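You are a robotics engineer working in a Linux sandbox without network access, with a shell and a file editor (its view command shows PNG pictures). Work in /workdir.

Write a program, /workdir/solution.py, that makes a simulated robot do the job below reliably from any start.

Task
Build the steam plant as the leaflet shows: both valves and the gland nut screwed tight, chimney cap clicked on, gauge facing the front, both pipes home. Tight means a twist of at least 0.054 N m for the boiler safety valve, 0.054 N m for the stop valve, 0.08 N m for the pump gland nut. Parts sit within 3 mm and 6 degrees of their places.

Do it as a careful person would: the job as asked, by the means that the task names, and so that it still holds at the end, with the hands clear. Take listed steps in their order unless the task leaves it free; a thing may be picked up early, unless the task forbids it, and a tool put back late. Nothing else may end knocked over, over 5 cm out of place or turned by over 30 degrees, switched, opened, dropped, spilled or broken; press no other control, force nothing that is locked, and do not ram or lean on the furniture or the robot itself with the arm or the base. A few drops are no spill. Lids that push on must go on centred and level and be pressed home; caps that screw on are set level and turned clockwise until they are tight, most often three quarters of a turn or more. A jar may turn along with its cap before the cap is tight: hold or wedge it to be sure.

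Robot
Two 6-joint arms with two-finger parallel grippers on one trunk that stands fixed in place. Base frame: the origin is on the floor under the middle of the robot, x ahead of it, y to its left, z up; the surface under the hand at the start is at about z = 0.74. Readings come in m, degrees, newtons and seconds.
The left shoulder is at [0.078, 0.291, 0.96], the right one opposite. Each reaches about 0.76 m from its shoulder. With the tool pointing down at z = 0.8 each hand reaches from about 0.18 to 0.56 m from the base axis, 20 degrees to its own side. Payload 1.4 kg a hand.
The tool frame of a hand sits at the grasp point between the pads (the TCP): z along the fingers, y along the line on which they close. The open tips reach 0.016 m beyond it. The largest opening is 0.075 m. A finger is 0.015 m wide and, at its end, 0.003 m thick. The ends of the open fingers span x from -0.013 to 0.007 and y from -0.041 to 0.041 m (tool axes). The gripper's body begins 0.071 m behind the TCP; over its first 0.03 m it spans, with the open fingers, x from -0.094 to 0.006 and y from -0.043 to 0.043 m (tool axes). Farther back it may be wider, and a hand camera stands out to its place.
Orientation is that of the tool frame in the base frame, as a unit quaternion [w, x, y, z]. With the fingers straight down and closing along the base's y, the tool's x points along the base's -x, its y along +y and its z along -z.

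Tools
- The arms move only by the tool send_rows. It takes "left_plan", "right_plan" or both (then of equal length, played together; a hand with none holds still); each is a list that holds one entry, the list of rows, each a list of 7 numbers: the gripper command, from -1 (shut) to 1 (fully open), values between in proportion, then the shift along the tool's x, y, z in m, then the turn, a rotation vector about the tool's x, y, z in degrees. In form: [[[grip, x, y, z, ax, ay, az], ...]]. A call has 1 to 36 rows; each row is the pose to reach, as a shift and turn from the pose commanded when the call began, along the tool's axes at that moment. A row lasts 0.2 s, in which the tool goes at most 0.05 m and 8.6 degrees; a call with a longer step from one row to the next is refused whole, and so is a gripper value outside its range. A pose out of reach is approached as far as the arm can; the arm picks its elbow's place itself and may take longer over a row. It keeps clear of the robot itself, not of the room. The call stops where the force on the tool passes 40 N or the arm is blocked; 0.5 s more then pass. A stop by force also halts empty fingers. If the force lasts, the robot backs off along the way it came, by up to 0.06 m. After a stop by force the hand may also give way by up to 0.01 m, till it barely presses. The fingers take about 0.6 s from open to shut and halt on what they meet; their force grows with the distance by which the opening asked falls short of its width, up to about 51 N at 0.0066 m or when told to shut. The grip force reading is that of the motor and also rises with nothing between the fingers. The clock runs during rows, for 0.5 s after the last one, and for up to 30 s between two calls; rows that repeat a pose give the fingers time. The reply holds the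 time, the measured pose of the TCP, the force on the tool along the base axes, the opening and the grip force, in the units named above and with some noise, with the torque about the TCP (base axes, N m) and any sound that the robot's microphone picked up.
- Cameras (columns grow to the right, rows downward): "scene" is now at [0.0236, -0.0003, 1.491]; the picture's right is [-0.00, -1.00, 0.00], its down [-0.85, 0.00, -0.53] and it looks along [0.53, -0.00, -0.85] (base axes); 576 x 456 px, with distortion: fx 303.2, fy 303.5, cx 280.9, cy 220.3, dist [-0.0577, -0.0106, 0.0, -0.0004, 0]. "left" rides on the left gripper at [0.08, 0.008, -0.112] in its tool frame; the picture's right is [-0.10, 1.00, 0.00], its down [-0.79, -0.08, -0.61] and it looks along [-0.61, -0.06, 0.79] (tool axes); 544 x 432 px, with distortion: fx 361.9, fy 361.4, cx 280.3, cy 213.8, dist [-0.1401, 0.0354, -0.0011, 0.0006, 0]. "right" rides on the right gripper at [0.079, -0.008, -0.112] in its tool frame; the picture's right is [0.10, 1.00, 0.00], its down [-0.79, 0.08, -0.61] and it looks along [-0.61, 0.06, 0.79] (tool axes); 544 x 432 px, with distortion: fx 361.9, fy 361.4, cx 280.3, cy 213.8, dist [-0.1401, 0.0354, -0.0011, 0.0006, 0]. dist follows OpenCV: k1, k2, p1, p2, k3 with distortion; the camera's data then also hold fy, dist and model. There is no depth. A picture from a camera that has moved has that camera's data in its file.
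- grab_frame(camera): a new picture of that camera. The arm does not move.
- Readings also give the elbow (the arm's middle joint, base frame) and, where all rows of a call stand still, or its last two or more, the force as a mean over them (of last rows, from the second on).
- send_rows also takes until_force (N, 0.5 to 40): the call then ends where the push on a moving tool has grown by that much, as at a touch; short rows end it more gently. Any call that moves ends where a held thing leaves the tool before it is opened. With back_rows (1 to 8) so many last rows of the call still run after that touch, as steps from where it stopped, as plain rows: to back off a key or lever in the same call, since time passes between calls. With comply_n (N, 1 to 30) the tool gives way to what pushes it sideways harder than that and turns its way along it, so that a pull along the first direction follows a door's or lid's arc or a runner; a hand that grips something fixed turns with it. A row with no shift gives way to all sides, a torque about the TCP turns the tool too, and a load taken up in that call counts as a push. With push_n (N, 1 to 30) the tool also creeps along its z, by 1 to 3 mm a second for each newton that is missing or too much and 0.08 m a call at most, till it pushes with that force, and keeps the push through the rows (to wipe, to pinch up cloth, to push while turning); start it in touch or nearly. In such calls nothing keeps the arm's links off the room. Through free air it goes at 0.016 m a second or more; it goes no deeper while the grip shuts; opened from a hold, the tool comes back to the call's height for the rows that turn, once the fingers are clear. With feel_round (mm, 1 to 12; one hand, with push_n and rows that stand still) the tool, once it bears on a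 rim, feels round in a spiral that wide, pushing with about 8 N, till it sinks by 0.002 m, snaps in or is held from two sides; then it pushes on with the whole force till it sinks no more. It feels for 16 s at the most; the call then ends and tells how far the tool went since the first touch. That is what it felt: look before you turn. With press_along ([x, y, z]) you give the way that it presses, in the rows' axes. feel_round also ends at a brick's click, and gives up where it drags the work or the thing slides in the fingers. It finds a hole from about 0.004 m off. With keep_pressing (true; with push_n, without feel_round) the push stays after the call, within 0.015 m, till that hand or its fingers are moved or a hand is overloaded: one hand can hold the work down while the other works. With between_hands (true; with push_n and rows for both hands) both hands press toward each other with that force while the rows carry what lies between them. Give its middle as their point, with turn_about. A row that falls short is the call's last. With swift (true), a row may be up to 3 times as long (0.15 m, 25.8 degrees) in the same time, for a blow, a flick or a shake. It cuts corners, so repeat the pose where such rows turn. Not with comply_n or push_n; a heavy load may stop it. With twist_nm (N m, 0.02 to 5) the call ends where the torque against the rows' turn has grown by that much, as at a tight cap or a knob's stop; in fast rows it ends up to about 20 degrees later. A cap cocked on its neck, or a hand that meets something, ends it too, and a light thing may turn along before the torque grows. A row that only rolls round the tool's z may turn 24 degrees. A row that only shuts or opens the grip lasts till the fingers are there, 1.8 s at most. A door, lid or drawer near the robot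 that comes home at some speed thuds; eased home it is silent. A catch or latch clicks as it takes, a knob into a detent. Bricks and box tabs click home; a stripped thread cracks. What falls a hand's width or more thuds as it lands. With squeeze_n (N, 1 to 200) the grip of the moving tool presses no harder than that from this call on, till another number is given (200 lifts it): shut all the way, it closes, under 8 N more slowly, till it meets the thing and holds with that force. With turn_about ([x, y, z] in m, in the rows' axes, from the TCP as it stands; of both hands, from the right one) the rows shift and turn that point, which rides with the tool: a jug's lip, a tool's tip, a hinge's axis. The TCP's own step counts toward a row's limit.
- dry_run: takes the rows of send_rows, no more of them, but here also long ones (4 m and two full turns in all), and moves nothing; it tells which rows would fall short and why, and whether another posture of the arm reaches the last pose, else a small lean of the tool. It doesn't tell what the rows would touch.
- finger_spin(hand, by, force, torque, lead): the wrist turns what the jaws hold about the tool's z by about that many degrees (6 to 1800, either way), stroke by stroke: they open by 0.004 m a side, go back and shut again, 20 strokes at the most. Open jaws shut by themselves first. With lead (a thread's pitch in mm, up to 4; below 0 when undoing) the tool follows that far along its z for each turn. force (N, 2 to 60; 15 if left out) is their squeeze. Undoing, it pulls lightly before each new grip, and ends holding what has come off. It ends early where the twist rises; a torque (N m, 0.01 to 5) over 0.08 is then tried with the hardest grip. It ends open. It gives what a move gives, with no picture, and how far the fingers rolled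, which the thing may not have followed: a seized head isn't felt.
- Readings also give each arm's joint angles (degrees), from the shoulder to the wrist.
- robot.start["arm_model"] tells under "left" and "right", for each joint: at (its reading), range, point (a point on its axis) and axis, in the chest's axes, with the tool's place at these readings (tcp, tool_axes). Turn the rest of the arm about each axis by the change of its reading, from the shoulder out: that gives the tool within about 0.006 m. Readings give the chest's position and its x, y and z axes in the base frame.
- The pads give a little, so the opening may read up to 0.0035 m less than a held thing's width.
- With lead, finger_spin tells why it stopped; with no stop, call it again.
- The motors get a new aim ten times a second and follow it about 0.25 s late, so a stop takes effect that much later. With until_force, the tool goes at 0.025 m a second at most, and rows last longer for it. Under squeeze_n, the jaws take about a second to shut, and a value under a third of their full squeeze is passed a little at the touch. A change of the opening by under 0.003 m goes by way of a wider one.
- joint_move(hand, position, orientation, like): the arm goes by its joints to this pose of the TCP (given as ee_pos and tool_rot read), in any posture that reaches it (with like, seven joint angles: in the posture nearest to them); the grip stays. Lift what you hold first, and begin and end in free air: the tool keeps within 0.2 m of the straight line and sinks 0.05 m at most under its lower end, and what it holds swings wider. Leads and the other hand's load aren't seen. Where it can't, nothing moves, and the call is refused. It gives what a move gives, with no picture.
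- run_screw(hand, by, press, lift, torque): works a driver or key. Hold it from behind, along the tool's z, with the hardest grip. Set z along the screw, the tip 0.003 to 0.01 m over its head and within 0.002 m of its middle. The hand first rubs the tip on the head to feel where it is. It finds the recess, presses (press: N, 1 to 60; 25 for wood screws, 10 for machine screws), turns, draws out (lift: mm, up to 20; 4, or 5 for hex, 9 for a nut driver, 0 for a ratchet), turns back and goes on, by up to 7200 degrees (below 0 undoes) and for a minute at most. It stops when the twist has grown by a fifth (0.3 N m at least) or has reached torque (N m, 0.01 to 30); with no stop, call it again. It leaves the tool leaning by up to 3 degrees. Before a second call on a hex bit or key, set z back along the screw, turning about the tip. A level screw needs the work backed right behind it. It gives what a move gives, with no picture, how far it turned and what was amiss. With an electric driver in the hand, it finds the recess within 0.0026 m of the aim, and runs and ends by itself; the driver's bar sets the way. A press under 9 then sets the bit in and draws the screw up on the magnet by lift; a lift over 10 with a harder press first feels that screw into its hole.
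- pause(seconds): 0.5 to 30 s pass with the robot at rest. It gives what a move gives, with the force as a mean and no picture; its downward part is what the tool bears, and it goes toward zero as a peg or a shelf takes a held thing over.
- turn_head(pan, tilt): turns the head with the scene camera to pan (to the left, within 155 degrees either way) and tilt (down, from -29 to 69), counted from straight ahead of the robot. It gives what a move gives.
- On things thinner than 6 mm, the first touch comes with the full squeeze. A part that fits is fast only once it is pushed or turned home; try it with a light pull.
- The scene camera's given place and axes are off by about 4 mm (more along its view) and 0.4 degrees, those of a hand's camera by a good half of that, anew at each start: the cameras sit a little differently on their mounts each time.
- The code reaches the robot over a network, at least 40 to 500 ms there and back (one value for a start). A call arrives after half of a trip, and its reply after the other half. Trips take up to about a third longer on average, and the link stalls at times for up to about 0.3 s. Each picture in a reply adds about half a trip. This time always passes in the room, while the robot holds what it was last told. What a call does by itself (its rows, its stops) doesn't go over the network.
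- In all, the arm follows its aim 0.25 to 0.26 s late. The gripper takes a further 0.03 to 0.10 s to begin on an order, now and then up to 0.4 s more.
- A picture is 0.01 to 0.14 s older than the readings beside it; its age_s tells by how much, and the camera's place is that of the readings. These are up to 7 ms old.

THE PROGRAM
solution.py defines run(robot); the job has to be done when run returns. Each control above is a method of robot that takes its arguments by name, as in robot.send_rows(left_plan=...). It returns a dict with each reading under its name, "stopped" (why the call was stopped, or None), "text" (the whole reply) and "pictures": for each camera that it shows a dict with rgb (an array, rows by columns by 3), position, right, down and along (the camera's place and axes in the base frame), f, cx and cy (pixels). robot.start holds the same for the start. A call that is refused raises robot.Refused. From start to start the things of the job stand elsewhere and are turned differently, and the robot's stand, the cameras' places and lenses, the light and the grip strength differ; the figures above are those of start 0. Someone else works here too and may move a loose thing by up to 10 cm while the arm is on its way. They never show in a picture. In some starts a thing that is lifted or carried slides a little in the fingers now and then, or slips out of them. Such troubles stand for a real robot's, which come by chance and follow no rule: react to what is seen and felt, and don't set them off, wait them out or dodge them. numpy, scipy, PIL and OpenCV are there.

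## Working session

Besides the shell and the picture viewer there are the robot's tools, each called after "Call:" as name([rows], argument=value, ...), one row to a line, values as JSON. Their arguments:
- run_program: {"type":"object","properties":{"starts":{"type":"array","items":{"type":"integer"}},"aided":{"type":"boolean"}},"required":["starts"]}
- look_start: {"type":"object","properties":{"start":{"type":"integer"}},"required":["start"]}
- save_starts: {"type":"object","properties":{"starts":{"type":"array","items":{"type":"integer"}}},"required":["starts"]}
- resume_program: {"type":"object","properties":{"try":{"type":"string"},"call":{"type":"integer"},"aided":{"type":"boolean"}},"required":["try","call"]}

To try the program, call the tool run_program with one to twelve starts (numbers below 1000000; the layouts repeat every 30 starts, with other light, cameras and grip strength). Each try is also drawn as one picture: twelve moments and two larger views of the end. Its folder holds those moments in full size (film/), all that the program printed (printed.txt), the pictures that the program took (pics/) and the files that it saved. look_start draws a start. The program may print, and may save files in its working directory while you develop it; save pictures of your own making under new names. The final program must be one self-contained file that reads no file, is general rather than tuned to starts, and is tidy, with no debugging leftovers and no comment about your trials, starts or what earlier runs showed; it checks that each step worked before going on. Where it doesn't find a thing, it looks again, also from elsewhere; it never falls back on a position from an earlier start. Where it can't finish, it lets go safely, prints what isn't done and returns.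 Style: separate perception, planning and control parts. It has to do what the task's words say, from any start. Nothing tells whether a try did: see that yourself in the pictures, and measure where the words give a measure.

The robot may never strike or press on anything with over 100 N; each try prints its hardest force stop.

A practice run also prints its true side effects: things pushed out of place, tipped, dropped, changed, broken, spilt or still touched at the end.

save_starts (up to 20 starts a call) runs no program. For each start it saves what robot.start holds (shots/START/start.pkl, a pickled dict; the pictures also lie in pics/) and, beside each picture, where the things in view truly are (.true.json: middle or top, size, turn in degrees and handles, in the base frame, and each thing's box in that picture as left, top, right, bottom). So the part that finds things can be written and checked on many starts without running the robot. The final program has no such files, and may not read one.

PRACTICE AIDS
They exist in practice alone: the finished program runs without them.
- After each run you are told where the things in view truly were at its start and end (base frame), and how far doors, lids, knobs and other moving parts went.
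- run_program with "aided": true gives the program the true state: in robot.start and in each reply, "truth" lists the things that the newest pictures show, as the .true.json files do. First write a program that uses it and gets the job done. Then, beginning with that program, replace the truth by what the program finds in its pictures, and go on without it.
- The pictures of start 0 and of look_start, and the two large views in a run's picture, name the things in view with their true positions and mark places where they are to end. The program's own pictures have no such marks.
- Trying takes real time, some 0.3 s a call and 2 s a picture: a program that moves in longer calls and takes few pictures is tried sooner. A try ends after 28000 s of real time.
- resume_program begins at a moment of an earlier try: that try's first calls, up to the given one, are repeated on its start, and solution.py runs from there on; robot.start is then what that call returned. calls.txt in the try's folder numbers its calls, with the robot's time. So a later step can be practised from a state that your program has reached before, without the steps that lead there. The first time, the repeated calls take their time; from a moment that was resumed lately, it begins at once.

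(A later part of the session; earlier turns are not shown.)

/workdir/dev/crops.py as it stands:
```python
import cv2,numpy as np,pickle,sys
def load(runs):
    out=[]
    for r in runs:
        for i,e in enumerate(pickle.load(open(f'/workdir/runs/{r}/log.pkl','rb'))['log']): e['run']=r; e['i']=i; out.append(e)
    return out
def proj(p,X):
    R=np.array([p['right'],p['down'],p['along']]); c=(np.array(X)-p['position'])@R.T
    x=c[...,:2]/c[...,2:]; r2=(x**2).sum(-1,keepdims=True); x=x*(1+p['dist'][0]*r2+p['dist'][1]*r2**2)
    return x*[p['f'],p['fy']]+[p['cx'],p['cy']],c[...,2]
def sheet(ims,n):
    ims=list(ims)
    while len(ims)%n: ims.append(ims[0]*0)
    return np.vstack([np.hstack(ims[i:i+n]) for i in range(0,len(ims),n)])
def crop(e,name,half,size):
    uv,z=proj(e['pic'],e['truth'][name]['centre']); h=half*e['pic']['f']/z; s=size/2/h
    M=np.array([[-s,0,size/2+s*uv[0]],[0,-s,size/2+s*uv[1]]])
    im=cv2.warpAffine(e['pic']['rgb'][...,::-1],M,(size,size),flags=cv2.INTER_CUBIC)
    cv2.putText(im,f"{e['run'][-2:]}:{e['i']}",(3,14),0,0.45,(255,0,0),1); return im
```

```bash
cd /workdir; cat src/34_route.py src/36_sight.py src/40_hand.py
```

```text
# =============================================================================
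# Planning: grasps, and routes from grasp to grasp
# =============================================================================

WIDEST = 75 * MM
JAW_PLAY = 6 * MM
SHALLOWEST = 13
PAD_X = -2 * MM
BACK_OFF = 30 * MM
HOVER = 14 * MM
SPINS, PITCHES = np.arange(0, 360, 15), np.arange(-180, 180, 10)
ROOM_COST = (np.inf, 3.0, 1.2, 0.4, 0.1, 0.0)
TRANSFER_COST = 3.0
FIRST_STROKE = 45 * DEG


def open_for(width, play=JAW_PLAY):
    return np.minimum(width + 2 * play, WIDEST)


def levelled(place):
    """A round part's pose, spun about its axis till its y is level."""
    return place @ turn(UP, heading(place[2, :2]))


class Grasps:
    """The tool's poses on a part. Those of one family hold it alike, as it is round."""

    def __init__(self, kind):
        poses, rows, families = [], [], {}
        skin = thinned(kind.shape.skin, 3 * MM)
        for grip in kind.grips:
            frame = pose(basis(grip.axis), np.array(grip.at) * MM)
            depths = np.linspace(grip.depth, SHALLOWEST, 3 if grip.depth < 9 else 2)
            for spin, pitch, depth in itertools.product(grip.spins or SPINS, PITCHES, depths):
                tool = frame @ pose(tool_rotation(spin * DEG, pitch * DEG)) @ shift(-PAD_X, 0, -depth * MM)
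                if self.fits(carry(inverse(tool), skin), grip.width * MM):
                    key = (id(grip), pitch, depth, spin * (kind.symmetry != ROUND))
                    poses.append(tool)
                    rows.append((grip.width * MM, grip.cost + 0.2 * (depth - grip.depth),
                                 families.setdefault(key, len(families))))
        self.poses, (self.width, self.cost, self.family) = np.array(poses), np.array(rows).T

    @staticmethod
    def fits(points, width):
        """Whether the jaws close on the part and nothing else of it is in the gripper's way."""
        x, y, z = points[:, 0] / MM, abs(points[:, 1]) / MM, points[:, 2] / MM
        back = np.interp(z, (-55, -13, 16), (-63, -31, -9))
        outer = open_for(width) / 2 / MM + np.interp(z, (-55, -13, 16), (26, 9, 5))
        finger = (z < 17.5) & (x > back) & (x < 9) & (y > width / 2 / MM + 1.2) & (y < outer)
        return not (finger | (z < -58) & (x < 12)).any()


@dataclass
class Station:
    """A pose where a part may be picked or put; it is entered from lift above."""
    place: np.ndarray
    lift: float = 15 * MM
    entry: float = 0.0
    cost: float = 0.0
    final: bool = False
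    stroke: float = 0.0
    play: float = JAW_PLAY
    prices: np.ndarray = None
    checked: bool = False


@dataclass
class Leg:
    """One transfer: a hand, the tool's poses on the part at either end, and where the part goes."""
    hand: object
    pick: np.ndarray
    put: np.ndarray
    width: float
    station: Station


def posture_cost(model, angles):
    leeway = model.leeway(angles) / DEG
    cost = (2 * (1 - leeway / 16).clip(0) ** 2 + (angles[..., 4] / (55 * DEG)) ** 2
            + 0.5 * (angles[..., 5] / (100 * DEG)) ** 2)
    return np.where(leeway > 3, cost, np.inf)


def room_cost(space, tools, cloud):
    margin, height = space.measure(tools, cloud)
    return np.where(height > 0.8 * MM, np.take(ROOM_COST, np.searchsorted(MARGINS, margin)), np.inf)


class Router:
    """Finds the cheapest chain of transfers that takes a part to its seat."""

    def __init__(self, scene, hands, kind):
        self.scene, self.hands, self.kind, self.grasps = scene, hands, kind, Grasps(kind)

    def seats(self):
        kind = self.kind
        seat, entry = self.scene.seat_of(kind) @ shift(z=kind.shy * MM), (kind.entry - kind.shy) * MM
        return [Station(seat @ twin, entry + HOVER, entry, final=True, play=kind.play * MM,
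                        stroke=FIRST_STROKE * (kind.torque > 0)) for twin in kind.twins]

    def stopovers(self, body, space):
        """Where the part could be put down to be gripped anew: free spots of the board, or its holder."""
        kind, scene = self.kind, self.scene
        rests = resting_poses(kind)
        stations, attitudes = [], turned_poses(kind, rests[0], 30 * DEG) * kind.stands
        if body.world[2, 2] < 0.7 and len(rests) > 1:
            lying = [rest for rest in rests if abs(rest[2, 2]) < 0.7] or rests[1:]
            nearest = max(lying, key=lambda rest: rest[2, :3] @ body.world[2, :3])
            attitudes += turned_poses(kind, nearest, 30 * DEG)
        if kind.name in HOLDERS_ON_BOARD and not kind.stands:
            depth = (CUP if kind.name == "ram" else HOLDER).high[2] - 3 * MM
            headings = np.arange(0, 360, 180 if kind.symmetry == 2 else 15 if kind.symmetry else 360)
            stations += [Station(scene.in_holder(kind.name) @ turn(UP, angle * DEG), depth + HOVER,
                                 depth, cost=1.5) for angle in headings]
        for spot, cost in self.free_spots(space):
            stations += [Station(shift(*spot) @ attitude, cost=cost + (attitude[2, 2] < 0.9))
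                         for attitude in attitudes]
        return stations

    def free_spots(self, space):
        reach = np.ptp(self.kind.shape.hull, axis=0)[:2 if self.kind.stands else 3].max() / 2
        grid = np.array(list(itertools.product(np.arange(-34, 35), np.arange(-14, 15), [0.9]))) * 0.01
        spots = carry(self.scene.board.world, grid)
        spots = spots[(self.scene.inset(spots, self.scene.board) > reach + 8 * MM)
                      & (self.scene.inset(spots, self.scene.bedplate) < -reach - 8 * MM)]
        things = np.vstack([carry(body.world, body.shape.skin[::4]) for body in space.things])
        free = cKDTree(things[:, :2]).query(spots[:, :2])[0] - reach
        chosen = []
        while free.max() > 12 * MM and len(chosen) < 14:
            best = np.argmax(free.clip(max=0.045) - 0.1 * spots[:, 0] * (free > 12 * MM) + (free > 12 * MM))
            chosen.append((spots[best], 30 * max(0.04 - free[best], 0)))
            free[np.linalg.norm(spots - spots[best], axis=1) < 0.07] = 0
        return chosen

    def price(self, station):
        """The cost of each grasp at a station for each hand, as far as the arm's reach decides."""
        tools = station.place @ self.grasps.poses
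        lean = np.arccos(-tools[:, 2, 2].clip(-1, 1))
        station.prices = np.full((len(self.hands), len(tools)), np.inf)
        for hand, prices in zip(self.hands, station.prices):
            index = np.flatnonzero((lean < 92 * DEG) & (tools[:, 2, 3] + 0.2 * tools[:, 2, 0] > 0.6))
            prices[index] = self.grasps.cost[index] / 2 + station.cost / 2 + (
                (lean[index] / (50 * DEG)) ** 2 * (1 if station.entry else 0.3))
            for moved in self.sweep(station, tools):
                index = index[np.isfinite(prices[index])]
                angles = hand.model.solve(moved[index], exact=False)
                prices[index] += posture_cost(hand.model, angles) / 3

    @staticmethod
    def sweep(station, tools):
        poses = [tools, tools @ shift(z=-BACK_OFF), shift(z=station.lift) @ tools]
        if station.stroke:
            poses.append(turn(UP, -station.stroke, station.place[:3, 3]) @ tools)
        return poses

    def check(self, station, space):
        """Adds to a station's prices what the things around it cost."""
        tools = station.place @ self.grasps.poses
        for (hand, prices), width in itertools.product(zip(self.hands, station.prices),
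                                                       np.unique(self.grasps.width)):
            cloud = gripper_cloud(hand.model, open_for(width, station.play))
            worst = np.zeros(len(tools))
            for moved in self.sweep(station, tools)[::-1]:
                index = np.flatnonzero(np.isfinite(prices + worst) & (self.grasps.width == width))
                worst[index] = np.maximum(worst[index], room_cost(space, moved[index], cloud))
            prices += worst
        station.checked = True

    def cheapest(self, stations):
        """The cheapest chain from the first station to a seat, as (hand, family, station) steps."""
        order = np.argsort(self.grasps.family, kind="stable")
        starts = np.flatnonzero(np.diff(self.grasps.family[order], prepend=-1))
        prices = np.array([np.minimum.reduceat(station.prices[:, order], starts, axis=1).ravel()
                           for station in stations])
        value = np.array([0 if station.final else np.inf for station in stations])
        for _ in range(4):
            onward = prices[1:] + value[1:, None] + TRANSFER_COST
            value = np.minimum(value, (prices + onward.min(0)).min(1))
        chain, here = [], 0
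        while np.isfinite(value[0]) and not stations[here].final and len(chain) < 4:
            choice = np.argmin(prices[here] + onward.min(0))
            here = 1 + onward[:, choice].argmin()
            chain.append((*divmod(choice, len(starts)), stations[here]))
        return value[0], chain

    def first_leg(self, body, barred=()):
        """The first transfer of the cheapest route, leaving out picks like those that failed."""
        space = Space(self.scene, [body])
        if self.kind.symmetry == ROUND:
            body.local = levelled(body.local)
        stations = [Station(body.world, self.scene.lift_for(body))] + self.seats()
        for station in stations:
            self.price(station)
            self.check(station, space)
        for hand, tool in barred:
            alike = (body.world @ self.grasps.poses)[:, :3, :3].reshape(-1, 9) @ tool[:3, :3].ravel() > 2.9
            stations[0].prices[self.hands.index(hand), alike] += 4
        cost, chain = self.cheapest(stations)
        if cost > 2.4 * TRANSFER_COST:
            for station in self.stopovers(body, space):
                self.price(station)
                stations.append(station)
            cost, chain = self.cheapest(stations)
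            while any(not station.checked for _, _, station in chain):
                for _, _, station in chain:
                    if not station.checked:
                        self.check(station, space)
                cost, chain = self.cheapest(stations)
        self.last = cost, chain, stations
        if not chain:
            return None
        hand, family, station = chain[0]
        pick, put = (np.argmin(end.prices[hand] + np.where(self.grasps.family == family, 0, np.inf))
                     for end in (stations[0], station))
        return Leg(self.hands[hand], self.grasps.poses[pick], self.grasps.poses[put],
                   self.grasps.width[pick], station)

# =============================================================================
# Planning: where to look from
# =============================================================================

LINK = Shape(20 * MM, 20 * MM).rod(WHITE, 42, -40, 300).done()
SIGHT = unit([0, -0.14, 1])
GAZES = np.array([tool_rotation(*np.array(angles) * DEG) for angles in itertools.product(
    range(-60, 61, 15), range(-20, 71, 10), range(-90, 91, 30))])
DISTANCES = (0.19, 0.22, 0.26, 0.31, 0.38, 0.46)
ARM_GAP = 25 * MM


def gripper_bodies(tool, opening):
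    bodies = [Body("palm", PALM, np.eye(4), tool)]
    for side in (1, -1):
        place = shift(y=side * opening / 2)
        bodies += [Body("finger", FINGERS[side], place, tool),
                   Body("slider", SLIDERS[side], place, tool)]
    return bodies


def arm_bodies(model, angles, opening):
    """The gripper, its camera and the long links."""
    tool, places, _ = model.chain(angles)
    links = [Body("link", LINK, pose(basis(b - a), a)) for a, b in zip(places[1:3], places[2:4])]
    return gripper_bodies(Frame(tool), opening) + links + [Body("camera", CAMERA, tool @ model.mount)]


def viewpoints(model, target):
    """Motor angles and camera poses from which a hand's camera looks at a point."""
    rots = rotation(UP * heading(target - model.base[:3, 3])) @ GAZES
    tools = np.tile(np.eye(4), (len(DISTANCES), len(rots), 1, 1))
    tools[..., :3, :3] = rots
    tools[..., :3, 3] = [target - rots @ carry(model.mount, SIGHT * distance) for distance in DISTANCES]
    tools = tools.reshape(-1, 4, 4)
    return model.solve(tools), tools


def plan_view(space, hand, marks, hiding, other_model, other_path, eyes=(), slope=30 * DEG):
    """Motor angles for a hand to see the marks from, across the other eyes' sight, or None."""
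    model, target = hand.model, marks.mean(0)
    angles, tools = viewpoints(model, target)
    sights = (tools @ model.mount)[:, :3, 3] - target
    cost = (0.5 * posture_cost(model, angles) + 12 * np.linalg.norm(sights, axis=1)
            + ((np.arcsin(unit(sights)[:, 2]) - slope) / (25 * DEG)) ** 2
            + 0.3 * abs(angles - hand.angles).max(1))
    for eye in eyes:
        cost += 0.6 / (np.sin(angle_between(sights, eye - target)) ** 2 + 0.02)
    order = np.argsort(cost)[:min(np.isfinite(cost).sum(), 900)]
    for other_angles in other_path:
        order = order[arm_gap(model, angles[order], other_model, other_angles) > ARM_GAP + 10 * MM]
    order = order[space.room(tools[order], gripper_cloud(model, WIDEST)) > 11 * MM]
    best, least = None, np.inf
    for i in order[:60]:
        if cost[i] < least:
            camera = Camera(hand.optics, tools[i] @ model.mount)
            seen = camera.sees(marks, hiding + gripper_bodies(Frame(tools[i]), WIDEST)).mean()
            if seen > 0.2 and cost[i] + 6 * (1 - seen) < least:
                best, least = angles[i], cost[i] + 6 * (1 - seen)
    return best

# =============================================================================
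# Control: one arm
# =============================================================================

ROW_SHIFT, ROW_TURN, MOST_ROWS = 45 * MM, 8 * DEG, 36
STIFFNESS = np.array([80.0, 80, 80, 10, 10, 10])
FRICTION = np.array([0.17, 0.4, 0.28, 0.2, 0.22, 0.22]) * DEG
ROWS_PER_CIRCLE = 7
POSE_SCATTER = np.diag(np.r_[np.full(3, 0.6 * MM), np.full(3, 0.15 * DEG)] ** 2)


class Trouble(Exception):
    """A step did not go as planned."""


def straight(start, goal, step=5 * MM):
    """Poses along a straight line, without the first."""
    twist = twist_between(start, goal)
    count = int(max(np.linalg.norm(twist[:3]) / step, np.linalg.norm(twist[3:]) / (4 * DEG))) + 1
    return np.array([start @ twist_to_pose(twist * (i + 1) / count) for i in range(count)])


class Hand:
    """Moves one arm and keeps track of its aim, its true pose and its load."""

    def __init__(self, rig, side):
        self.rig, self.side = rig, side
        self.model = ArmModel(side, rig.robot.start)
        self.optics = rig.robot.start["pictures"][side]
        self.frame = Frame(np.eye(4))
        self.correction = np.eye(4)
        self.load = None
        self.asked = WIDEST
        self.read(rig.robot.start)
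        self.aim, self.lead, self.lead_samples = self.angles, np.zeros(6), 0

    def read(self, reply):
        self.angles = self.model.read_angles(reply)
        self.opening = reply[self.side + "_finger_gap"]
        self.force = np.array(reply.get(self.side + "_mean force",
                                        reply[self.side + "_contact_force"]))
        self.frame.local = self.correction @ self.model.tool(self.angles)

    @property
    def pose(self):
        return self.frame.local

    def solve(self, poses):
        return self.model.solve(inverse(self.correction) @ poses)

    def anchor(self, view):
        """Takes the tool's pose from a picture that its camera has just taken."""
        self.frame.local = view.tool.world
        self.correction = self.pose @ inverse(self.model.tool(self.angles))

    def bodies(self):
        return arm_bodies(self.model, self.angles, self.opening)

    def cloud(self, opening=None):
        """Points on the gripper and its load, in the tool frame."""
        points = gripper_cloud(self.model, max(self.opening, opening or 0))
        if self.load:
            points = np.vstack([points, carry(self.load.local, thinned(self.load.shape.skin, 5 * MM))])
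        return points

    def send(self, aims, opening=None, **options):
        """Plays motor angles as rows, one a row."""
        self.asked = self.asked if opening is None else float(np.clip(opening, 0, WIDEST))
        for first in range(0, len(aims), MOST_ROWS):
            batch = np.asarray(aims[first:first + MOST_ROWS])
            origin = forward(self.model.base, self.aim)[0]
            rows = [[2 * self.asked / WIDEST - 1,
                     *(twist_between(origin, tool) / [1, 1, 1, DEG, DEG, DEG]).tolist()]
                    for tool in forward(self.model.base, batch)[0]]
            reply = self.rig.call("send_rows", **{self.side + "_plan": [rows]}, **options)
            self.aim = self.angles if reply["stopped"] or "out of reach" in reply["text"] else batch[-1]
            if reply["stopped"]:
                break
        return reply

    def paced(self, path, pace):
        """Rows along a path of motor angles, eased in and out, at a share of the top speed."""
        path = np.vstack([self.aim, path])
        fine = np.vstack([path[:1]] + [np.linspace(a, b, int(abs(b - a).max() / (2 * DEG)) + 2)[1:]
                                       for a, b in zip(path, path[1:])])
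        tools = forward(self.model.base, fine)[0]
        shifts = np.linalg.norm(np.diff(tools[:, :3, 3], axis=0), axis=1)
        turns = np.arccos(np.clip(((tools[1:, :3, :3] * tools[:-1, :3, :3]).sum((1, 2)) - 1) / 2, -1, 1))
        cost = np.r_[0, np.cumsum(np.maximum(shifts / ROW_SHIFT, turns / ROW_TURN) + 1e-9)] / pace
        speeds = np.ones(int(cost[-1] + 2))
        speeds[[0, -1]] = 0.5
        marks = np.cumsum(speeds) * cost[-1] / speeds.sum()
        return np.transpose([np.interp(marks, cost, joint) for joint in fine.T])

    def follow(self, path, pace, opening=None):
        """Goes along motor angles through free air, aiming ahead by what load and friction hold back."""
        path = np.vstack([self.angles, path])
        drag = FRICTION * np.tanh((path[-1] - path[max(len(path) - 5, 0)]) / (0.3 * DEG))
        aims = np.clip(path[1:] + self.lead + drag, self.model.low - [0, 0, 8 * DEG, 0, 0, 0], self.model.high)
        reply = self.send(self.paced(aims, pace), opening)
        if reply["stopped"]:
            raise Trouble(f"the {self.side} arm was stopped: {reply['stopped']}")
        self.lead_samples = min(self.lead_samples + 1, 4)
        self.lead = self.lead + (self.aim - self.angles - drag - self.lead) / self.lead_samples

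    def travel(self, path, pace=1.0, opening=None):
        self.correction, self.lead_samples = np.eye(4), 0
        self.follow(path, pace, opening)

    def move(self, goal, pace=0.4, opening=None):
        self.follow(self.solve(straight(self.pose, goal)), pace, opening)

    def settle(self, goal, within, point=(0, 0, 0), tries=4):
        """Nudges the aim till a point that rides with the tool is near its goal."""
        for _ in range(tries):
            if np.linalg.norm((carry(self.pose, point) - carry(goal, point)) * [1, 1, 0.7]) < within:
                break
            self.send([self.aim + np.clip(self.solve(goal) - self.angles, -DEG, DEG)] * 2)

    def bear(self, poses, forces, point, radius=0.0):
        """Goes through poses, one a row, with a point of the tool bearing down while it circles."""
        phase = 2 * np.pi * np.arange(len(forces)) / ROWS_PER_CIRCLE
        radii = radius * np.minimum(np.arange(len(forces))[::-1] / 4, 1)
        circle = np.array([shift(r * np.cos(a), r * np.sin(a)) for r, a in zip(radii, phase)])
        aims = self.solve(circle @ poses) + self.lead + np.outer(forces, self.yielding(-UP, point))
        if self.send(aims)["stopped"]:
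            raise Trouble(f"the {self.side} arm was stopped while pressing")

    def relax(self):
        """Takes all force off the tool."""
        self.lead, self.lead_samples = np.zeros(6), 0
        self.send(self.paced([self.angles], 0.5))

    def grip(self, opening, squeeze=200):
        self.send([self.aim], opening, squeeze_n=squeeze)

    def yielding(self, force, point=(0, 0, 0)):
        """By how much the aims must lead the joints for a point of the tool to exert a force."""
        tool, places, axes = forward(self.model.base, self.angles)
        return cross(axes, carry(tool, point) - places[:-1]) @ force / STIFFNESS

    def look(self):
        """A picture from the hand's camera, placed by the readings."""
        picture = self.rig.call("grab_frame", camera=self.side)["pictures"][self.side]
        return self.view_of(picture)

    def view_of(self, picture):
        place, jacobian, spread = self.model.expect(lambda error: self.model.camera(self.angles, error))
        view = View(picture, place).loosen(np.linalg.inv(spread + POSE_SCATTER))
        view.learn = lambda *outcome: self.model.learn(jacobian, *outcome)
        view.tool = Frame(inverse(self.model.camera_mount()), view)
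        view.screens = gripper_bodies(view.tool, self.opening) + self.rig.other(self).bodies()
        return view

    def find_mount(self):
        """Measures how the camera sits on the gripper, from the outline of the open fingers."""
        tool = Frame(np.eye(4))
        mount, jacobian, before = self.model.expect(self.model.camera_mount)
        view = View(self.optics, mount, tool).loosen(np.linalg.inv(before))
        bodies = gripper_bodies(tool, self.opening)
        pairs = [(view, body) for body in bodies if body.name == "finger"]
        _, (after,) = fit(pairs, [view], bodies, (8, 5, 3, 2, 1, 0.7))
        self.model.learn(jacobian, before, twist_between(mount, view.local), after)


class Rig:
    """The link to the robot."""

    def __init__(self, robot):
        self.robot = robot
        self.hands = [Hand(self, side) for side in ("left", "right")]
        self.text = ""

    def other(self, hand):
        return self.hands[hand is self.hands[0]]

    def call(self, name, **arguments):
        try:
            reply = getattr(self.robot, name)(**arguments)
        except self.robot.Refused as refusal:
            raise Trouble(f"{name} was refused: {refusal}") from refusal
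        if "left_ee_pos" in reply:
            self.text = reply["text"]
            for hand in self.hands:
                hand.read(reply)
        return reply

    def overview(self, pan, tilt):
        """A picture from the head camera."""
        self.call("turn_head", pan=pan, tilt=tilt)
        picture = self.call("grab_frame", camera="scene")["pictures"]["scene"]
        view = View(picture, camera_pose(picture)).loosen(information(5 * MM, 0.5 * DEG))
        view.screens = [body for hand in self.hands for body in hand.bodies()]
        return view
```

```bash
cd /workdir; cat src/42_pilot.py src/44_skills.py src/50_job.py dev/harness.py dev/ed.py dev/build.py dev/routes.py
```

```text
# =============================================================================
# Control: moving about and looking
# =============================================================================

# Poses of the left tool (x, y, z, heading, pitch); the right one mirrors them.
PARK = (0.22, 0.5, 1.02, 50, 10)
SURVEY = [(0.25, 0.36, 0.98, 15, -5), (0.24, 0.12, 0.97, -45, -5), (0.30, 0.20, 1.0, -20, 12),
          (0.44, 0.14, 0.98, -30, 22), (0.40, 0.17, 0.97, 50, 12), (0.46, 0.38, 1.0, 10, 22),
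          (0.37, 0.50, 0.97, -65, 10)]
WORK_AREA = (0.2, -0.62), (0.86, 0.7)
SEARCH_ORDER = ("boiler", "firebox", "tank", "pump", "wide pipe", "narrow pipe", "lid", "chimney", "ram",
                "gauge", "burner", "strainer", "cap", "gland nut", "stop valve", "safety valve")


def posture(hand, spot):
    x, y, z, yaw, pitch = spot
    sign = 1 if hand.side == "left" else -1
    return hand.model.solve(pose(tool_rotation(sign * yaw * DEG, pitch * DEG), (x, sign * y, z)))


class Pilot:
    """Takes the arms from place to place, clear of the scene and of each other."""

    def __init__(self, rig, scene):
        self.rig, self.scene = rig, scene

    def space(self):
        return Space(self.scene, [hand.load for hand in self.rig.hands])

    def try_go(self, hand, goal, opening=None):
        other = self.rig.other(hand)
        if arm_gap(hand.model, goal, other.model, other.angles) < ARM_GAP / 2:
            return False
        path = plan_path(self.space(), hand.model, hand.angles, goal, hand.cloud(opening),
                         other.model, other.angles)
        if path is not None:
            hand.travel(path, 0.7 if hand.load else 1.0, opening)
        return path is not None

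    def go(self, hand, goal, opening=None):
        other = self.rig.other(hand)
        if not (self.try_go(hand, goal, opening)
                or self.try_go(other, posture(other, PARK)) and self.try_go(hand, goal, opening)):
            raise Trouble(f"no clear path for the {hand.side} arm")

    def post(self, hand, marks, hiding, other_path=(), eyes=(), slope=30 * DEG):
        """Brings a hand to where its camera shows the marks. Returns whether it got there."""
        other = self.rig.other(hand)
        goal = plan_view(self.space(), hand, marks, hiding, other.model, [other.angles, *other_path],
                         eyes, slope)
        return goal is not None and self.try_go(hand, goal, WIDEST)


class Watcher:
    """Takes the pictures that keep the scene true."""

    def __init__(self, pilot):
        self.pilot, self.rig, self.scene = pilot, pilot.rig, pilot.scene

    def look(self, hand):
        view = hand.look()
        if self.scene.register(view):
            hand.anchor(view)
        return view

    def survey(self):
        """Pictures of the whole table, from both hands and the head."""
        views = []
        for hand in self.rig.hands:
            for spot in SURVEY:
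                if self.pilot.try_go(hand, posture(hand, spot), 0):
                    views.append(self.look(hand))
            self.pilot.go(hand, posture(hand, PARK))
        for pan in (20, -20):
            views.append(self.rig.overview(pan, 50))
            self.scene.register(views[-1])
        return views

    def find_parts(self, names, views, area=WORK_AREA):
        for name in names:
            self.scene.parts.pop(name, None)
        finder = Finder(self.scene, views, *area)
        for body in self.scene.parts.values():
            finder.exclude(body)
        for name in sorted(names, key=SEARCH_ORDER.index):
            body = finder.find(KINDS[name])
            if body:
                self.scene.parts[name] = body
                finder.exclude(body)

    def sight(self, hand, body, earlier=()):
        """Refits a resting part in a new picture, which is returned."""
        view = self.look(hand)
        views, others = [view, *earlier], neighbours(body, self.scene.bodies())
        found = Judge(self.scene, views).try_pose(KINDS[body.name], body.local, views, others,
                                                  [(5, 2.5), (1.5, 1, 0.7)])
        body.quality = Outline(view, found, others).support()
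        if body.quality < 0.45:
            raise Trouble(f"the {body.name} is not where it was")
        body.local = found.local
        return view

    def measure(self, hand, observer, base=None, slack=1.0):
        """Fits the hand's load, the hand and the part's base to pictures from the hands."""
        body, views = hand.load, [self.look(hand)]
        if observer:
            views.append(self.look(observer))
        body.parent = views[0].tool
        body.loosen_about(np.zeros(3), information(slack * np.array([1.5, 0.8, 1.5]) * MM,
                                                   slack * np.array([1.5, 3, 2]) * DEG))
        free, others = [body, *views], self.scene.bodies()
        fit([(view, body) for view in views], [body], others, (6, 4, 2.5))
        if base in self.scene.seated:
            free.append(base.loosen(information(0.5 * MM, 0.5 * DEG)))
        pairs = [(view, body) for view in views] + [p for view in views for p in self.scene.landmarks(view)]
        outlines, _ = fit(pairs, free, others, (1.5, 1, 0.7))
        hand.anchor(views[0])
        body.parent = hand.frame
        body.quality = edge_support(outlines[view, body] for view in views)
        return views

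# =============================================================================
# Control: picking, placing and fastening
# =============================================================================

STAND_OFF = 90 * MM


def spun_like(place, other):
    """A round part's pose, spun about its axis to come nearest to another."""
    rot = place[:3, :3].T @ other[:3, :3]
    return place @ turn(UP, np.arctan2(rot[1, 0] - rot[0, 1], rot[0, 0] + rot[1, 1]))


class Transfer:
    """Carries out one leg of a part's route."""

    def __init__(self, watcher, kind, leg):
        self.watcher, self.pilot, self.scene = watcher, watcher.pilot, watcher.scene
        self.kind, self.leg, self.hand, self.station = kind, leg, leg.hand, leg.station
        self.body = self.scene.parts[kind.name]
        self.entry = kind.entry * MM if self.station.final else self.station.entry
        self.observer = None

    def respin(self, place, like):
        return spun_like(place, like) if self.kind.symmetry == ROUND else place

    def pick(self):
        hand, body, space = self.hand, self.body, self.pilot.space()
        opening, planned = open_for(self.leg.width), body.local
        lift = self.scene.lift_for(body)

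        def grasp(back=0.0):
            return self.respin(body.local, planned) @ self.leg.pick @ shift(z=-back)

        offs = [grasp(STAND_OFF), shift(z=0.03) @ grasp(0.06), shift(z=0.06) @ grasp(BACK_OFF)]
        cloud = hand.cloud(opening)
        off = max(offs, key=lambda off: min(space.room(straight(off, grasp(BACK_OFF)), cloud).min(), 0.01)
                  - (hand.model.leeway(hand.model.solve(off)) < DEG))
        self.pilot.go(hand, hand.model.solve(off), opening)
        first = self.watcher.sight(hand, body)
        hand.move(grasp(BACK_OFF), 0.7)
        self.watcher.sight(hand, body, [first])
        hand.move(grasp(BACK_OFF - 10 * MM))
        hand.settle(grasp(BACK_OFF - 10 * MM), 2.5 * MM)
        hand.move(grasp(7 * MM))
        hand.move(grasp())
        hand.settle(grasp(), 1.2 * MM)
        held = inverse(hand.pose) @ body.local
        hand.grip(0)
        if not -5 * MM < hand.opening - self.leg.width < 2 * MM:
            raise Trouble(f"the jaws missed the {body.name}")
        body.local, body.parent, hand.load = self.respin(held, inverse(self.leg.put)), hand.frame, body
        hand.lead_samples = 0
        hand.move(shift(z=lift + 10 * MM) @ hand.pose)

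    def goal(self, height=0.0):
        """The tool's pose that holds the part at a height over its station."""
        place = self.station.place
        if self.station.final:
            place = min((self.scene.seat_of(self.kind) @ twin for twin in self.kind.twins),
                        key=lambda seat: np.linalg.norm(twist_between(seat, place)[3:]))
        return shift(z=height) @ place @ inverse(self.body.local)

    @property
    def foot(self):
        return self.body.local[:3, 3]

    def measure(self, slack=1.0, both=True):
        base = self.scene.base_of(self.kind) if self.station.final else None
        self.watcher.measure(self.hand, self.observer if both else None, base, slack if both else 0.4)
        self.body.local = self.respin(self.body.local, inverse(self.leg.put))
        if self.body.quality < 0.4:
            raise Trouble(f"the {self.body.name} is not seen in the hand")

    def bring(self):
        """Carries the part to above its station, with the other hand watching."""
        hand, observer = self.hand, self.pilot.rig.other(self.hand)
        entry = self.entry
        hover = self.goal(entry + HOVER)
        path = hand.model.solve(np.array([hover, self.goal(), self.goal() @ shift(z=-BACK_OFF)]))
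        skin = thinned(self.kind.shape.skin, 8 * MM)
        marks = carry(self.goal(entry + 3 * MM) @ self.body.local, skin)
        hiding = self.scene.bodies([self.body]) + arm_bodies(hand.model, path[0], hand.opening)
        if self.pilot.post(observer, marks, hiding, path, [carry(hover, hand.model.mount[:3, 3])]):
            self.observer = observer
        self.pilot.go(hand, path[0])
        hand.move(self.goal(entry + 9 * MM))
        self.measure(slack=2)

    @property
    def offset(self):
        """Where the part's foot is, counted from its station."""
        return carry(self.hand.pose, self.foot) - carry(self.goal(), self.foot)

    def engage(self):
        """Lowers the part onto the rim of its seat and stirs it there till it sinks in."""
        hand, entry = self.hand, self.entry
        centre = np.zeros(3)
        for attempt in range(8):
            if attempt % 4 == 0 or np.hypot(*self.offset[:2]) > 3.5 * MM:
                hand.move(self.goal(entry + 6 * MM))
                hand.move(self.goal(entry + 3 * MM))
                hand.settle(self.goal(entry + 2.5 * MM), 1.0 * MM, self.foot, tries=2)
                heights = np.linspace(self.offset[2], entry - 2.5 * MM, 5)
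                hand.bear(np.array([self.goal(h) for h in heights]), np.linspace(0, 0.7, 5), self.foot)
            height = min(self.offset[2], entry)
            hand.bear(shift(*centre) @ self.goal(height), np.linspace(0, 3.5, 21), self.foot,
                      (2.5 + 0.5 * (attempt % 4)) * MM)
            self.measure(both=attempt % 2 == 1)
            if self.offset[2] < entry - 3 * MM and np.hypot(*self.offset[:2]) < 2 * MM:
                return
            centre = np.clip(0.6 * centre - 0.7 * self.offset * [1, 1, 0], -3 * MM, 3 * MM)
        raise Trouble(f"the {self.body.name} does not go in")

    def press(self, force):
        """Slides the engaged part down and presses it onto its seat."""
        heights = np.linspace(self.offset[2], 0, int(abs(self.offset[2]) / (3 * MM)) + 4)
        poses = np.array([self.goal(h) for h in np.r_[heights, np.zeros(8)]])
        self.hand.bear(poses, np.r_[np.full(len(heights), 2.0), np.linspace(2, force, 6), force, force],
                       self.foot, 1.5 * MM)

    def release(self):
        hand, body = self.hand, self.body
        hand.relax()
        body.local, body.parent, hand.load = body.world, None, None
        hand.grip(open_for(self.leg.width, self.station.play))
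        hand.move(hand.pose @ shift(z=-BACK_OFF))

# =============================================================================
# The job
# =============================================================================

def first_look(rig):
    """Parks the arms out of the head's sight and finds the board."""
    for hand in rig.hands:
        hand.find_mount()
        hand.travel([posture(hand, PARK)], opening=0)
    for pan, tilt in (0, 54), (10, 46), (-10, 62):
        scene = Scene.from_overview(rig.overview(pan, tilt))
        if scene:
            return scene
    raise Trouble("the bedplate was not found")


class Builder:
    def __init__(self, rig):
        self.rig, self.scene = rig, first_look(rig)
        self.pilot = Pilot(rig, self.scene)
        self.watcher = Watcher(self.pilot)
        self.watcher.find_parts(list(KINDS), self.watcher.survey())
"""dev harness: logging, checkpoints, annotated crops"""
import re,os,sys,time,pickle,glob,traceback
os.environ['OPENBLAS_NUM_THREADS']='1'
from viz import *
import S
TN={v.replace('_',' ').replace('nut','gland nut'):k for k,v in NAMES.items()}
class Dev:
    def __init__(s,robot,n=0):
        s._r=robot; s.start=robot.start; s.Refused=robot.Refused; s.n=n; s.truth={}; s.f=open('log.txt','w'); s.T=None; s.ims=[]; s.t0=time.time(); s.sim=0; s.wait=0; s.pics=0
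        os.makedirs('m',exist_ok=True); s._up(robot.start); G['dev']=s
    def _up(s,r):
        for t in r.get('truth',[]): s.truth[t['name']]=t
    def log(s,*a): print(re.sub(' +',' ',' '.join(map(str,(f'[{s.n}]',*a,G.pop('looks',''))))).replace('[ ','[').replace(' ]',']'),file=s.f,flush=True)
    def __getattr__(s,name):
        if name.startswith('_'): raise AttributeError(name)
        def f(**k):
            t=time.time(); r=getattr(s._r,name)(**k); s.wait+=time.time()-t; s._up(r); s.n+=1; s.sim=r.get('t',s.sim); s.pics+=name=='grab_frame'
            if name!='grab_frame':
                extra=[l for l in r['text'].split('\n') if not l.startswith(('t:','left_','right_','chest','head pan','left joints','right joints'))]
                if extra: s.log('TEXT',extra)
            return r
        return f
    def stats(s): return f'calls {s.n} pics {s.pics} sim {s.sim:.0f}s real {time.time()-s.t0:.0f}s waiting {s.wait:.0f}s cpu {time.process_time():.0f}s'
    def checkpoint(s,B,**k):
        r=B.rig.robot; B.rig.robot=None; pickle.dump((B,k),open(f'm/ck{s.n}.pkl','wb')); B.rig.robot=r; s.log('CHECKPOINT',k.get('at'))
    def flush(s,tag):
        if s.ims: cv2.imwrite(f'm/{tag}.jpg',sheet(s.ims,min(6,len(s.ims)))); s.ims=[]
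G={}
def resume(robot,folder,n):
    B,k=pickle.load(open(f'/workdir/runs/{folder}/m/ck{n}.pkl','rb')); B.rig.robot=Dev(robot,n); G.update(k); G['scene']=B.scene; return B
def log(*a): G['dev'].log(*a)
def crop_view(v,body,extra=(),label='',size=260):
    sc=G['scene']; outs=[Outline(v,b,sc.bodies(),spacing=3) for b in (body,*extra)]
    G['dev'].ims.append(draw(v,outs,body.middle,body.shape.radius*1.2+.012,size,label=f"{G['dev'].n} {label}"))
def wrap_method(cls,name,after=None,before=None):
    old=getattr(cls,name)
    def f(self,*a,**k):
        if before: before(self,*a,**k)
        try: r=old(self,*a,**k)
        except Trouble as e:
            log('TROUBLE in',name,e); raise
        if after: after(self,r,*a,**k)
        return r
    setattr(cls,name,f)
def state(h):
    T=G.get('T'); o=f'{h.side[0]} gap {h.opening*1e3:.1f} F{h.force.round(0)} '
    if T is not None and T.hand is h:
        if h.load:
            g=T.goal()@h.load.local; w=h.load.world
            o+=f' off{((w-g)[:3,3]*1e3).round(1)} rot{(rotation_vector(w[:3,:3]@g[:3,:3].T)/DEG).round(1)}'
        else: o+=f' tcp-part{((h.pose-T.respin(T.body.world,h.pose@inverse(T.leg.pick))@T.leg.pick)[:3,3]*1e3).round(1)}'
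    return o
wrap_method(Hand,'send',lambda h,r,aims,*a,**k: log(len(aims),state(h),r['stopped'] or ''))
def _t(T,r,*a,**k):
    G['T']=T; G['scene']=T.scene; z=(T.station.place@T.leg.put)[:3,2]; y=(T.body.world@T.leg.pick)[:3,2]
    log('=== LEG',T.kind.name,T.hand.side,'final' if T.station.final else T.station.place[:3,3],f'pick {np.arccos(-y[2])/DEG:.0f}@{heading(y)/DEG:.0f} put {np.arccos(-z[2])/DEG:.0f}@{heading(z)/DEG:.0f} width {T.leg.width*1e3:.0f}')
wrap_method(Transfer,'__init__',_t)
_look=Watcher.look
def look(self,hand):
    G['scene']=self.scene; p=hand.pose.copy(); v=_look(self,hand); G.setdefault('views',[]).append(v); del G['views'][:-4]
    G['looks']=G.get('looks','')+(f" {hand.side[0]}{((hand.pose-p)[:3,3]*1e3).round(1)}" if abs(hand.pose-p).max()>0 else ' UNREGISTERED'); return v
Watcher.look=look
_sight=Watcher.sight
def sight(self,hand,body,*a,**k):
    p=body.middle
    try: return _sight(self,hand,body,*a,**k)
    finally: log('sight',body.name,f'q {body.quality:.2f} moved',((body.middle-p)*1e3).round(1)); crop_view(G['views'][-1],body,label=f'sight {body.quality:.2f}')
Watcher.sight=sight
_measure=Watcher.measure
def measure(self,hand,observer,base=None,*a,**k):
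    b=hand.load; p=b.local.copy(); pb=base.world.copy() if base else None; vs=_measure(self,hand,observer,base,*a,**k); d=b.local@inverse(p)
    log('measure',b.name,f'q {b.quality:.2f} in hand',(d[:3,3]*1e3).round(1),(rotation_vector(d[:3,:3])/DEG).round(1),'base',(twist_between(pb,base.world)*np.repeat([1e3,1/DEG],3)).round(1) if base else '',state(hand))
    for v in vs: crop_view(v,b,[base] if base else [],f'{b.quality:.2f}')
    return vs
Watcher.measure=measure
def guarded(f):
    def run(robot):
        try: f(robot)
        except Exception: log(traceback.format_exc()); print(traceback.format_exc()[-600:])
        G['dev'].flush('last'); print(G['dev'].stats())
    return run
import re
def sub(f,a,b,n=1):
    f='/workdir/src/'+f if not f.startswith('/') else f
    s=open(f).read(); assert a in s,(f,a); open(f,'w').write(s.replace(a,b,n))
def method(f,name,new,cls=None):
    """replace (or, with an empty text, delete) a method or function"""
    f='/workdir/src/'+f; s=open(f).read(); k=s.index('class '+cls) if cls else 0
    m=re.compile(r'^( *)def %s\('%name,re.M).search(s,k); ind=len(m.group(1)); i=m.start()
    if s[:i].rstrip('\n').split('\n')[-1].strip().startswith('@'): i=s.rindex('\n',0,i-1)+1
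    e=re.compile(r'\n\n+(?= {0,%d}\S)'%ind).search(s,m.end()); j=e.start() if e else len(s.rstrip('\n'))
    new=new.strip('\n')
    s=s[:i]+new+s[j:] if new else s[:i].rstrip('\n')+s[j:]
    open(f,'w').write(s)
import glob,sys
def source(skip=()):
    return '\n'.join(open(f).read().rstrip('\n')+'\n' for f in sorted(glob.glob('/workdir/src/*.py')))
if __name__=='__main__':
    open('/workdir/dev/S.py','w').write(source())
    if len(sys.argv)>1: open('/workdir/solution.py','w').write(source())
from det import *
from types import SimpleNamespace as NS
def desc(T): z=T[:3,2]; return f"{np.arccos(-z[2])/DEG:.0f}@{heading(z)/DEG:.0f}"
for s in sys.argv[1:]:
    sc,ms=pickle.load(open(f'/tmp/scene{s}.pkl','rb')); hands=[NS(model=m) for m in ms]; t0=time.time(); out=f'{s} bed {sc.bedplate.world[:2,3]}:'
    for k in KINDS.values():
        b=sc.parts[k.name]; R=Router(sc,hands,k); out+=f' | {k.name}'
        for _ in range(5):
            leg=R.first_leg(b)
            if leg is None: out+=' NONE'+str([np.isfinite(x.prices).sum(1).tolist() for x in R.last[2][:2]]); break
            out+=f" {R.last[0]:.0f}{'LR'[leg.hand is hands[1]]}"+(f"{desc(leg.station.place@leg.put)}" if leg.station.final else 'h' if leg.station.entry else 's'); b.local=leg.station.place
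            if leg.station.final: break
        b.local=sc.seat_of(k)
    print(out,f'{time.time()-t0:.0f}s',flush=True)
```

```bash
cd /workdir; ls runs | tr '\n' ' '; ls start0 start0/pics; cat dev/viz.py; tail -5 runs/016_start9/log.txt; grep -n "twist\|Tight" -r start0/*.txt | head
```

```text
002_start1 004_start0 005_start12 005_start25 005_start9 006_start9 007_start9 008_start15 008_start16 008_start21 008_start24 009_start0 009_start16 010_start1 010_start10 010_start12 010_start15 010_start2 010_start20 010_start21 010_start24 010_start29 010_start3 010_start8 010_start9 011_start0 011_start5 012_start9 013_start9 014_start9 015_start9 016_start9 start0:
pics

start0/pics:
000_left.json
000_left.png
000_right.json
000_right.png
000_scene.json
000_scene.png
import os; os.environ.setdefault('OPENBLAS_NUM_THREADS','1')
from S import *
import S
from crops import load,sheet
np.set_printoptions(precision=2,suppress=True,linewidth=200)
NAMES={'gas burner':'burner','firebox':'firebox','upright boiler':'boiler','tall chimney':'chimney','small boiler gauge':'gauge','feed pump':'pump','pump ram':'ram','copper feed tank':'tank','water strainer':'strainer','feed tank lid':'lid','wide copper pipe':'wide_pipe','narrow copper pipe':'narrow_pipe','boiler safety valve':'safety_valve','stop valve':'stop_valve','copper chimney cap':'cap','pump gland nut':'nut'}
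def cam_pose(p):
    u,_,vt=np.linalg.svd(np.array([p['right'],p['down'],p['along']]).T); return pose(u@vt,p['position'])
def draw(view,outlines,centre=None,half=None,size=400,color=(0,255,0),flip=True,rgb=None,label=''):
    if centre is None: uv=view.size/2; s=size/view.size[0]; shape=(size,int(size*view.size[1]/view.size[0]))
    else:
        uv=view.project(centre); z=carry(inverse(view.world),centre)[2]; s=size/2/(half*view.focal[0]/z); shape=(size,size)
    if flip: s=-s
    M=np.array([[s,0,shape[0]/2-s*uv[0]],[0,s,shape[1]/2-s*uv[1]]])
    src=np.uint8(view.image.clip(0,255)) if rgb is None else rgb
    im=cv2.warpAffine(np.ascontiguousarray(src[...,::-1]),M,shape,flags=cv2.INTER_CUBIC)
    for o in outlines:
        if not len(o): continue
        o.place()
        for p,r in zip(o.pixels@M[:,:2].T+M[:,2],o.rim):
            cv2.circle(im,(int(p[0]*16),int(p[1]*16)),8,color if r else (255,255,0),-1,cv2.LINE_AA,4)
    cv2.putText(im,label,(3,14),0,0.45,(255,0,0),1)
    return im
def truth_pose(t,shape):
    R=rotation(UP*t['yaw']*DEG); return pose(R,np.array(t['centre'])-R@shape.middle)
[182] mode 2 
[183] 20 l gap 53.7 F[1. -0. -4.] off[0.7 -2.3 5.1] rot[-0.3 -0. 0.3] 
[183] mode 2 
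[184] 20 l gap 53.7 F[5. -2. -5.] off[-0.3 0.4 3.8] rot[0. 0.2 0.] 
[184] RESULT 2 2 grep: start0/*.txt: No such file or directory
```

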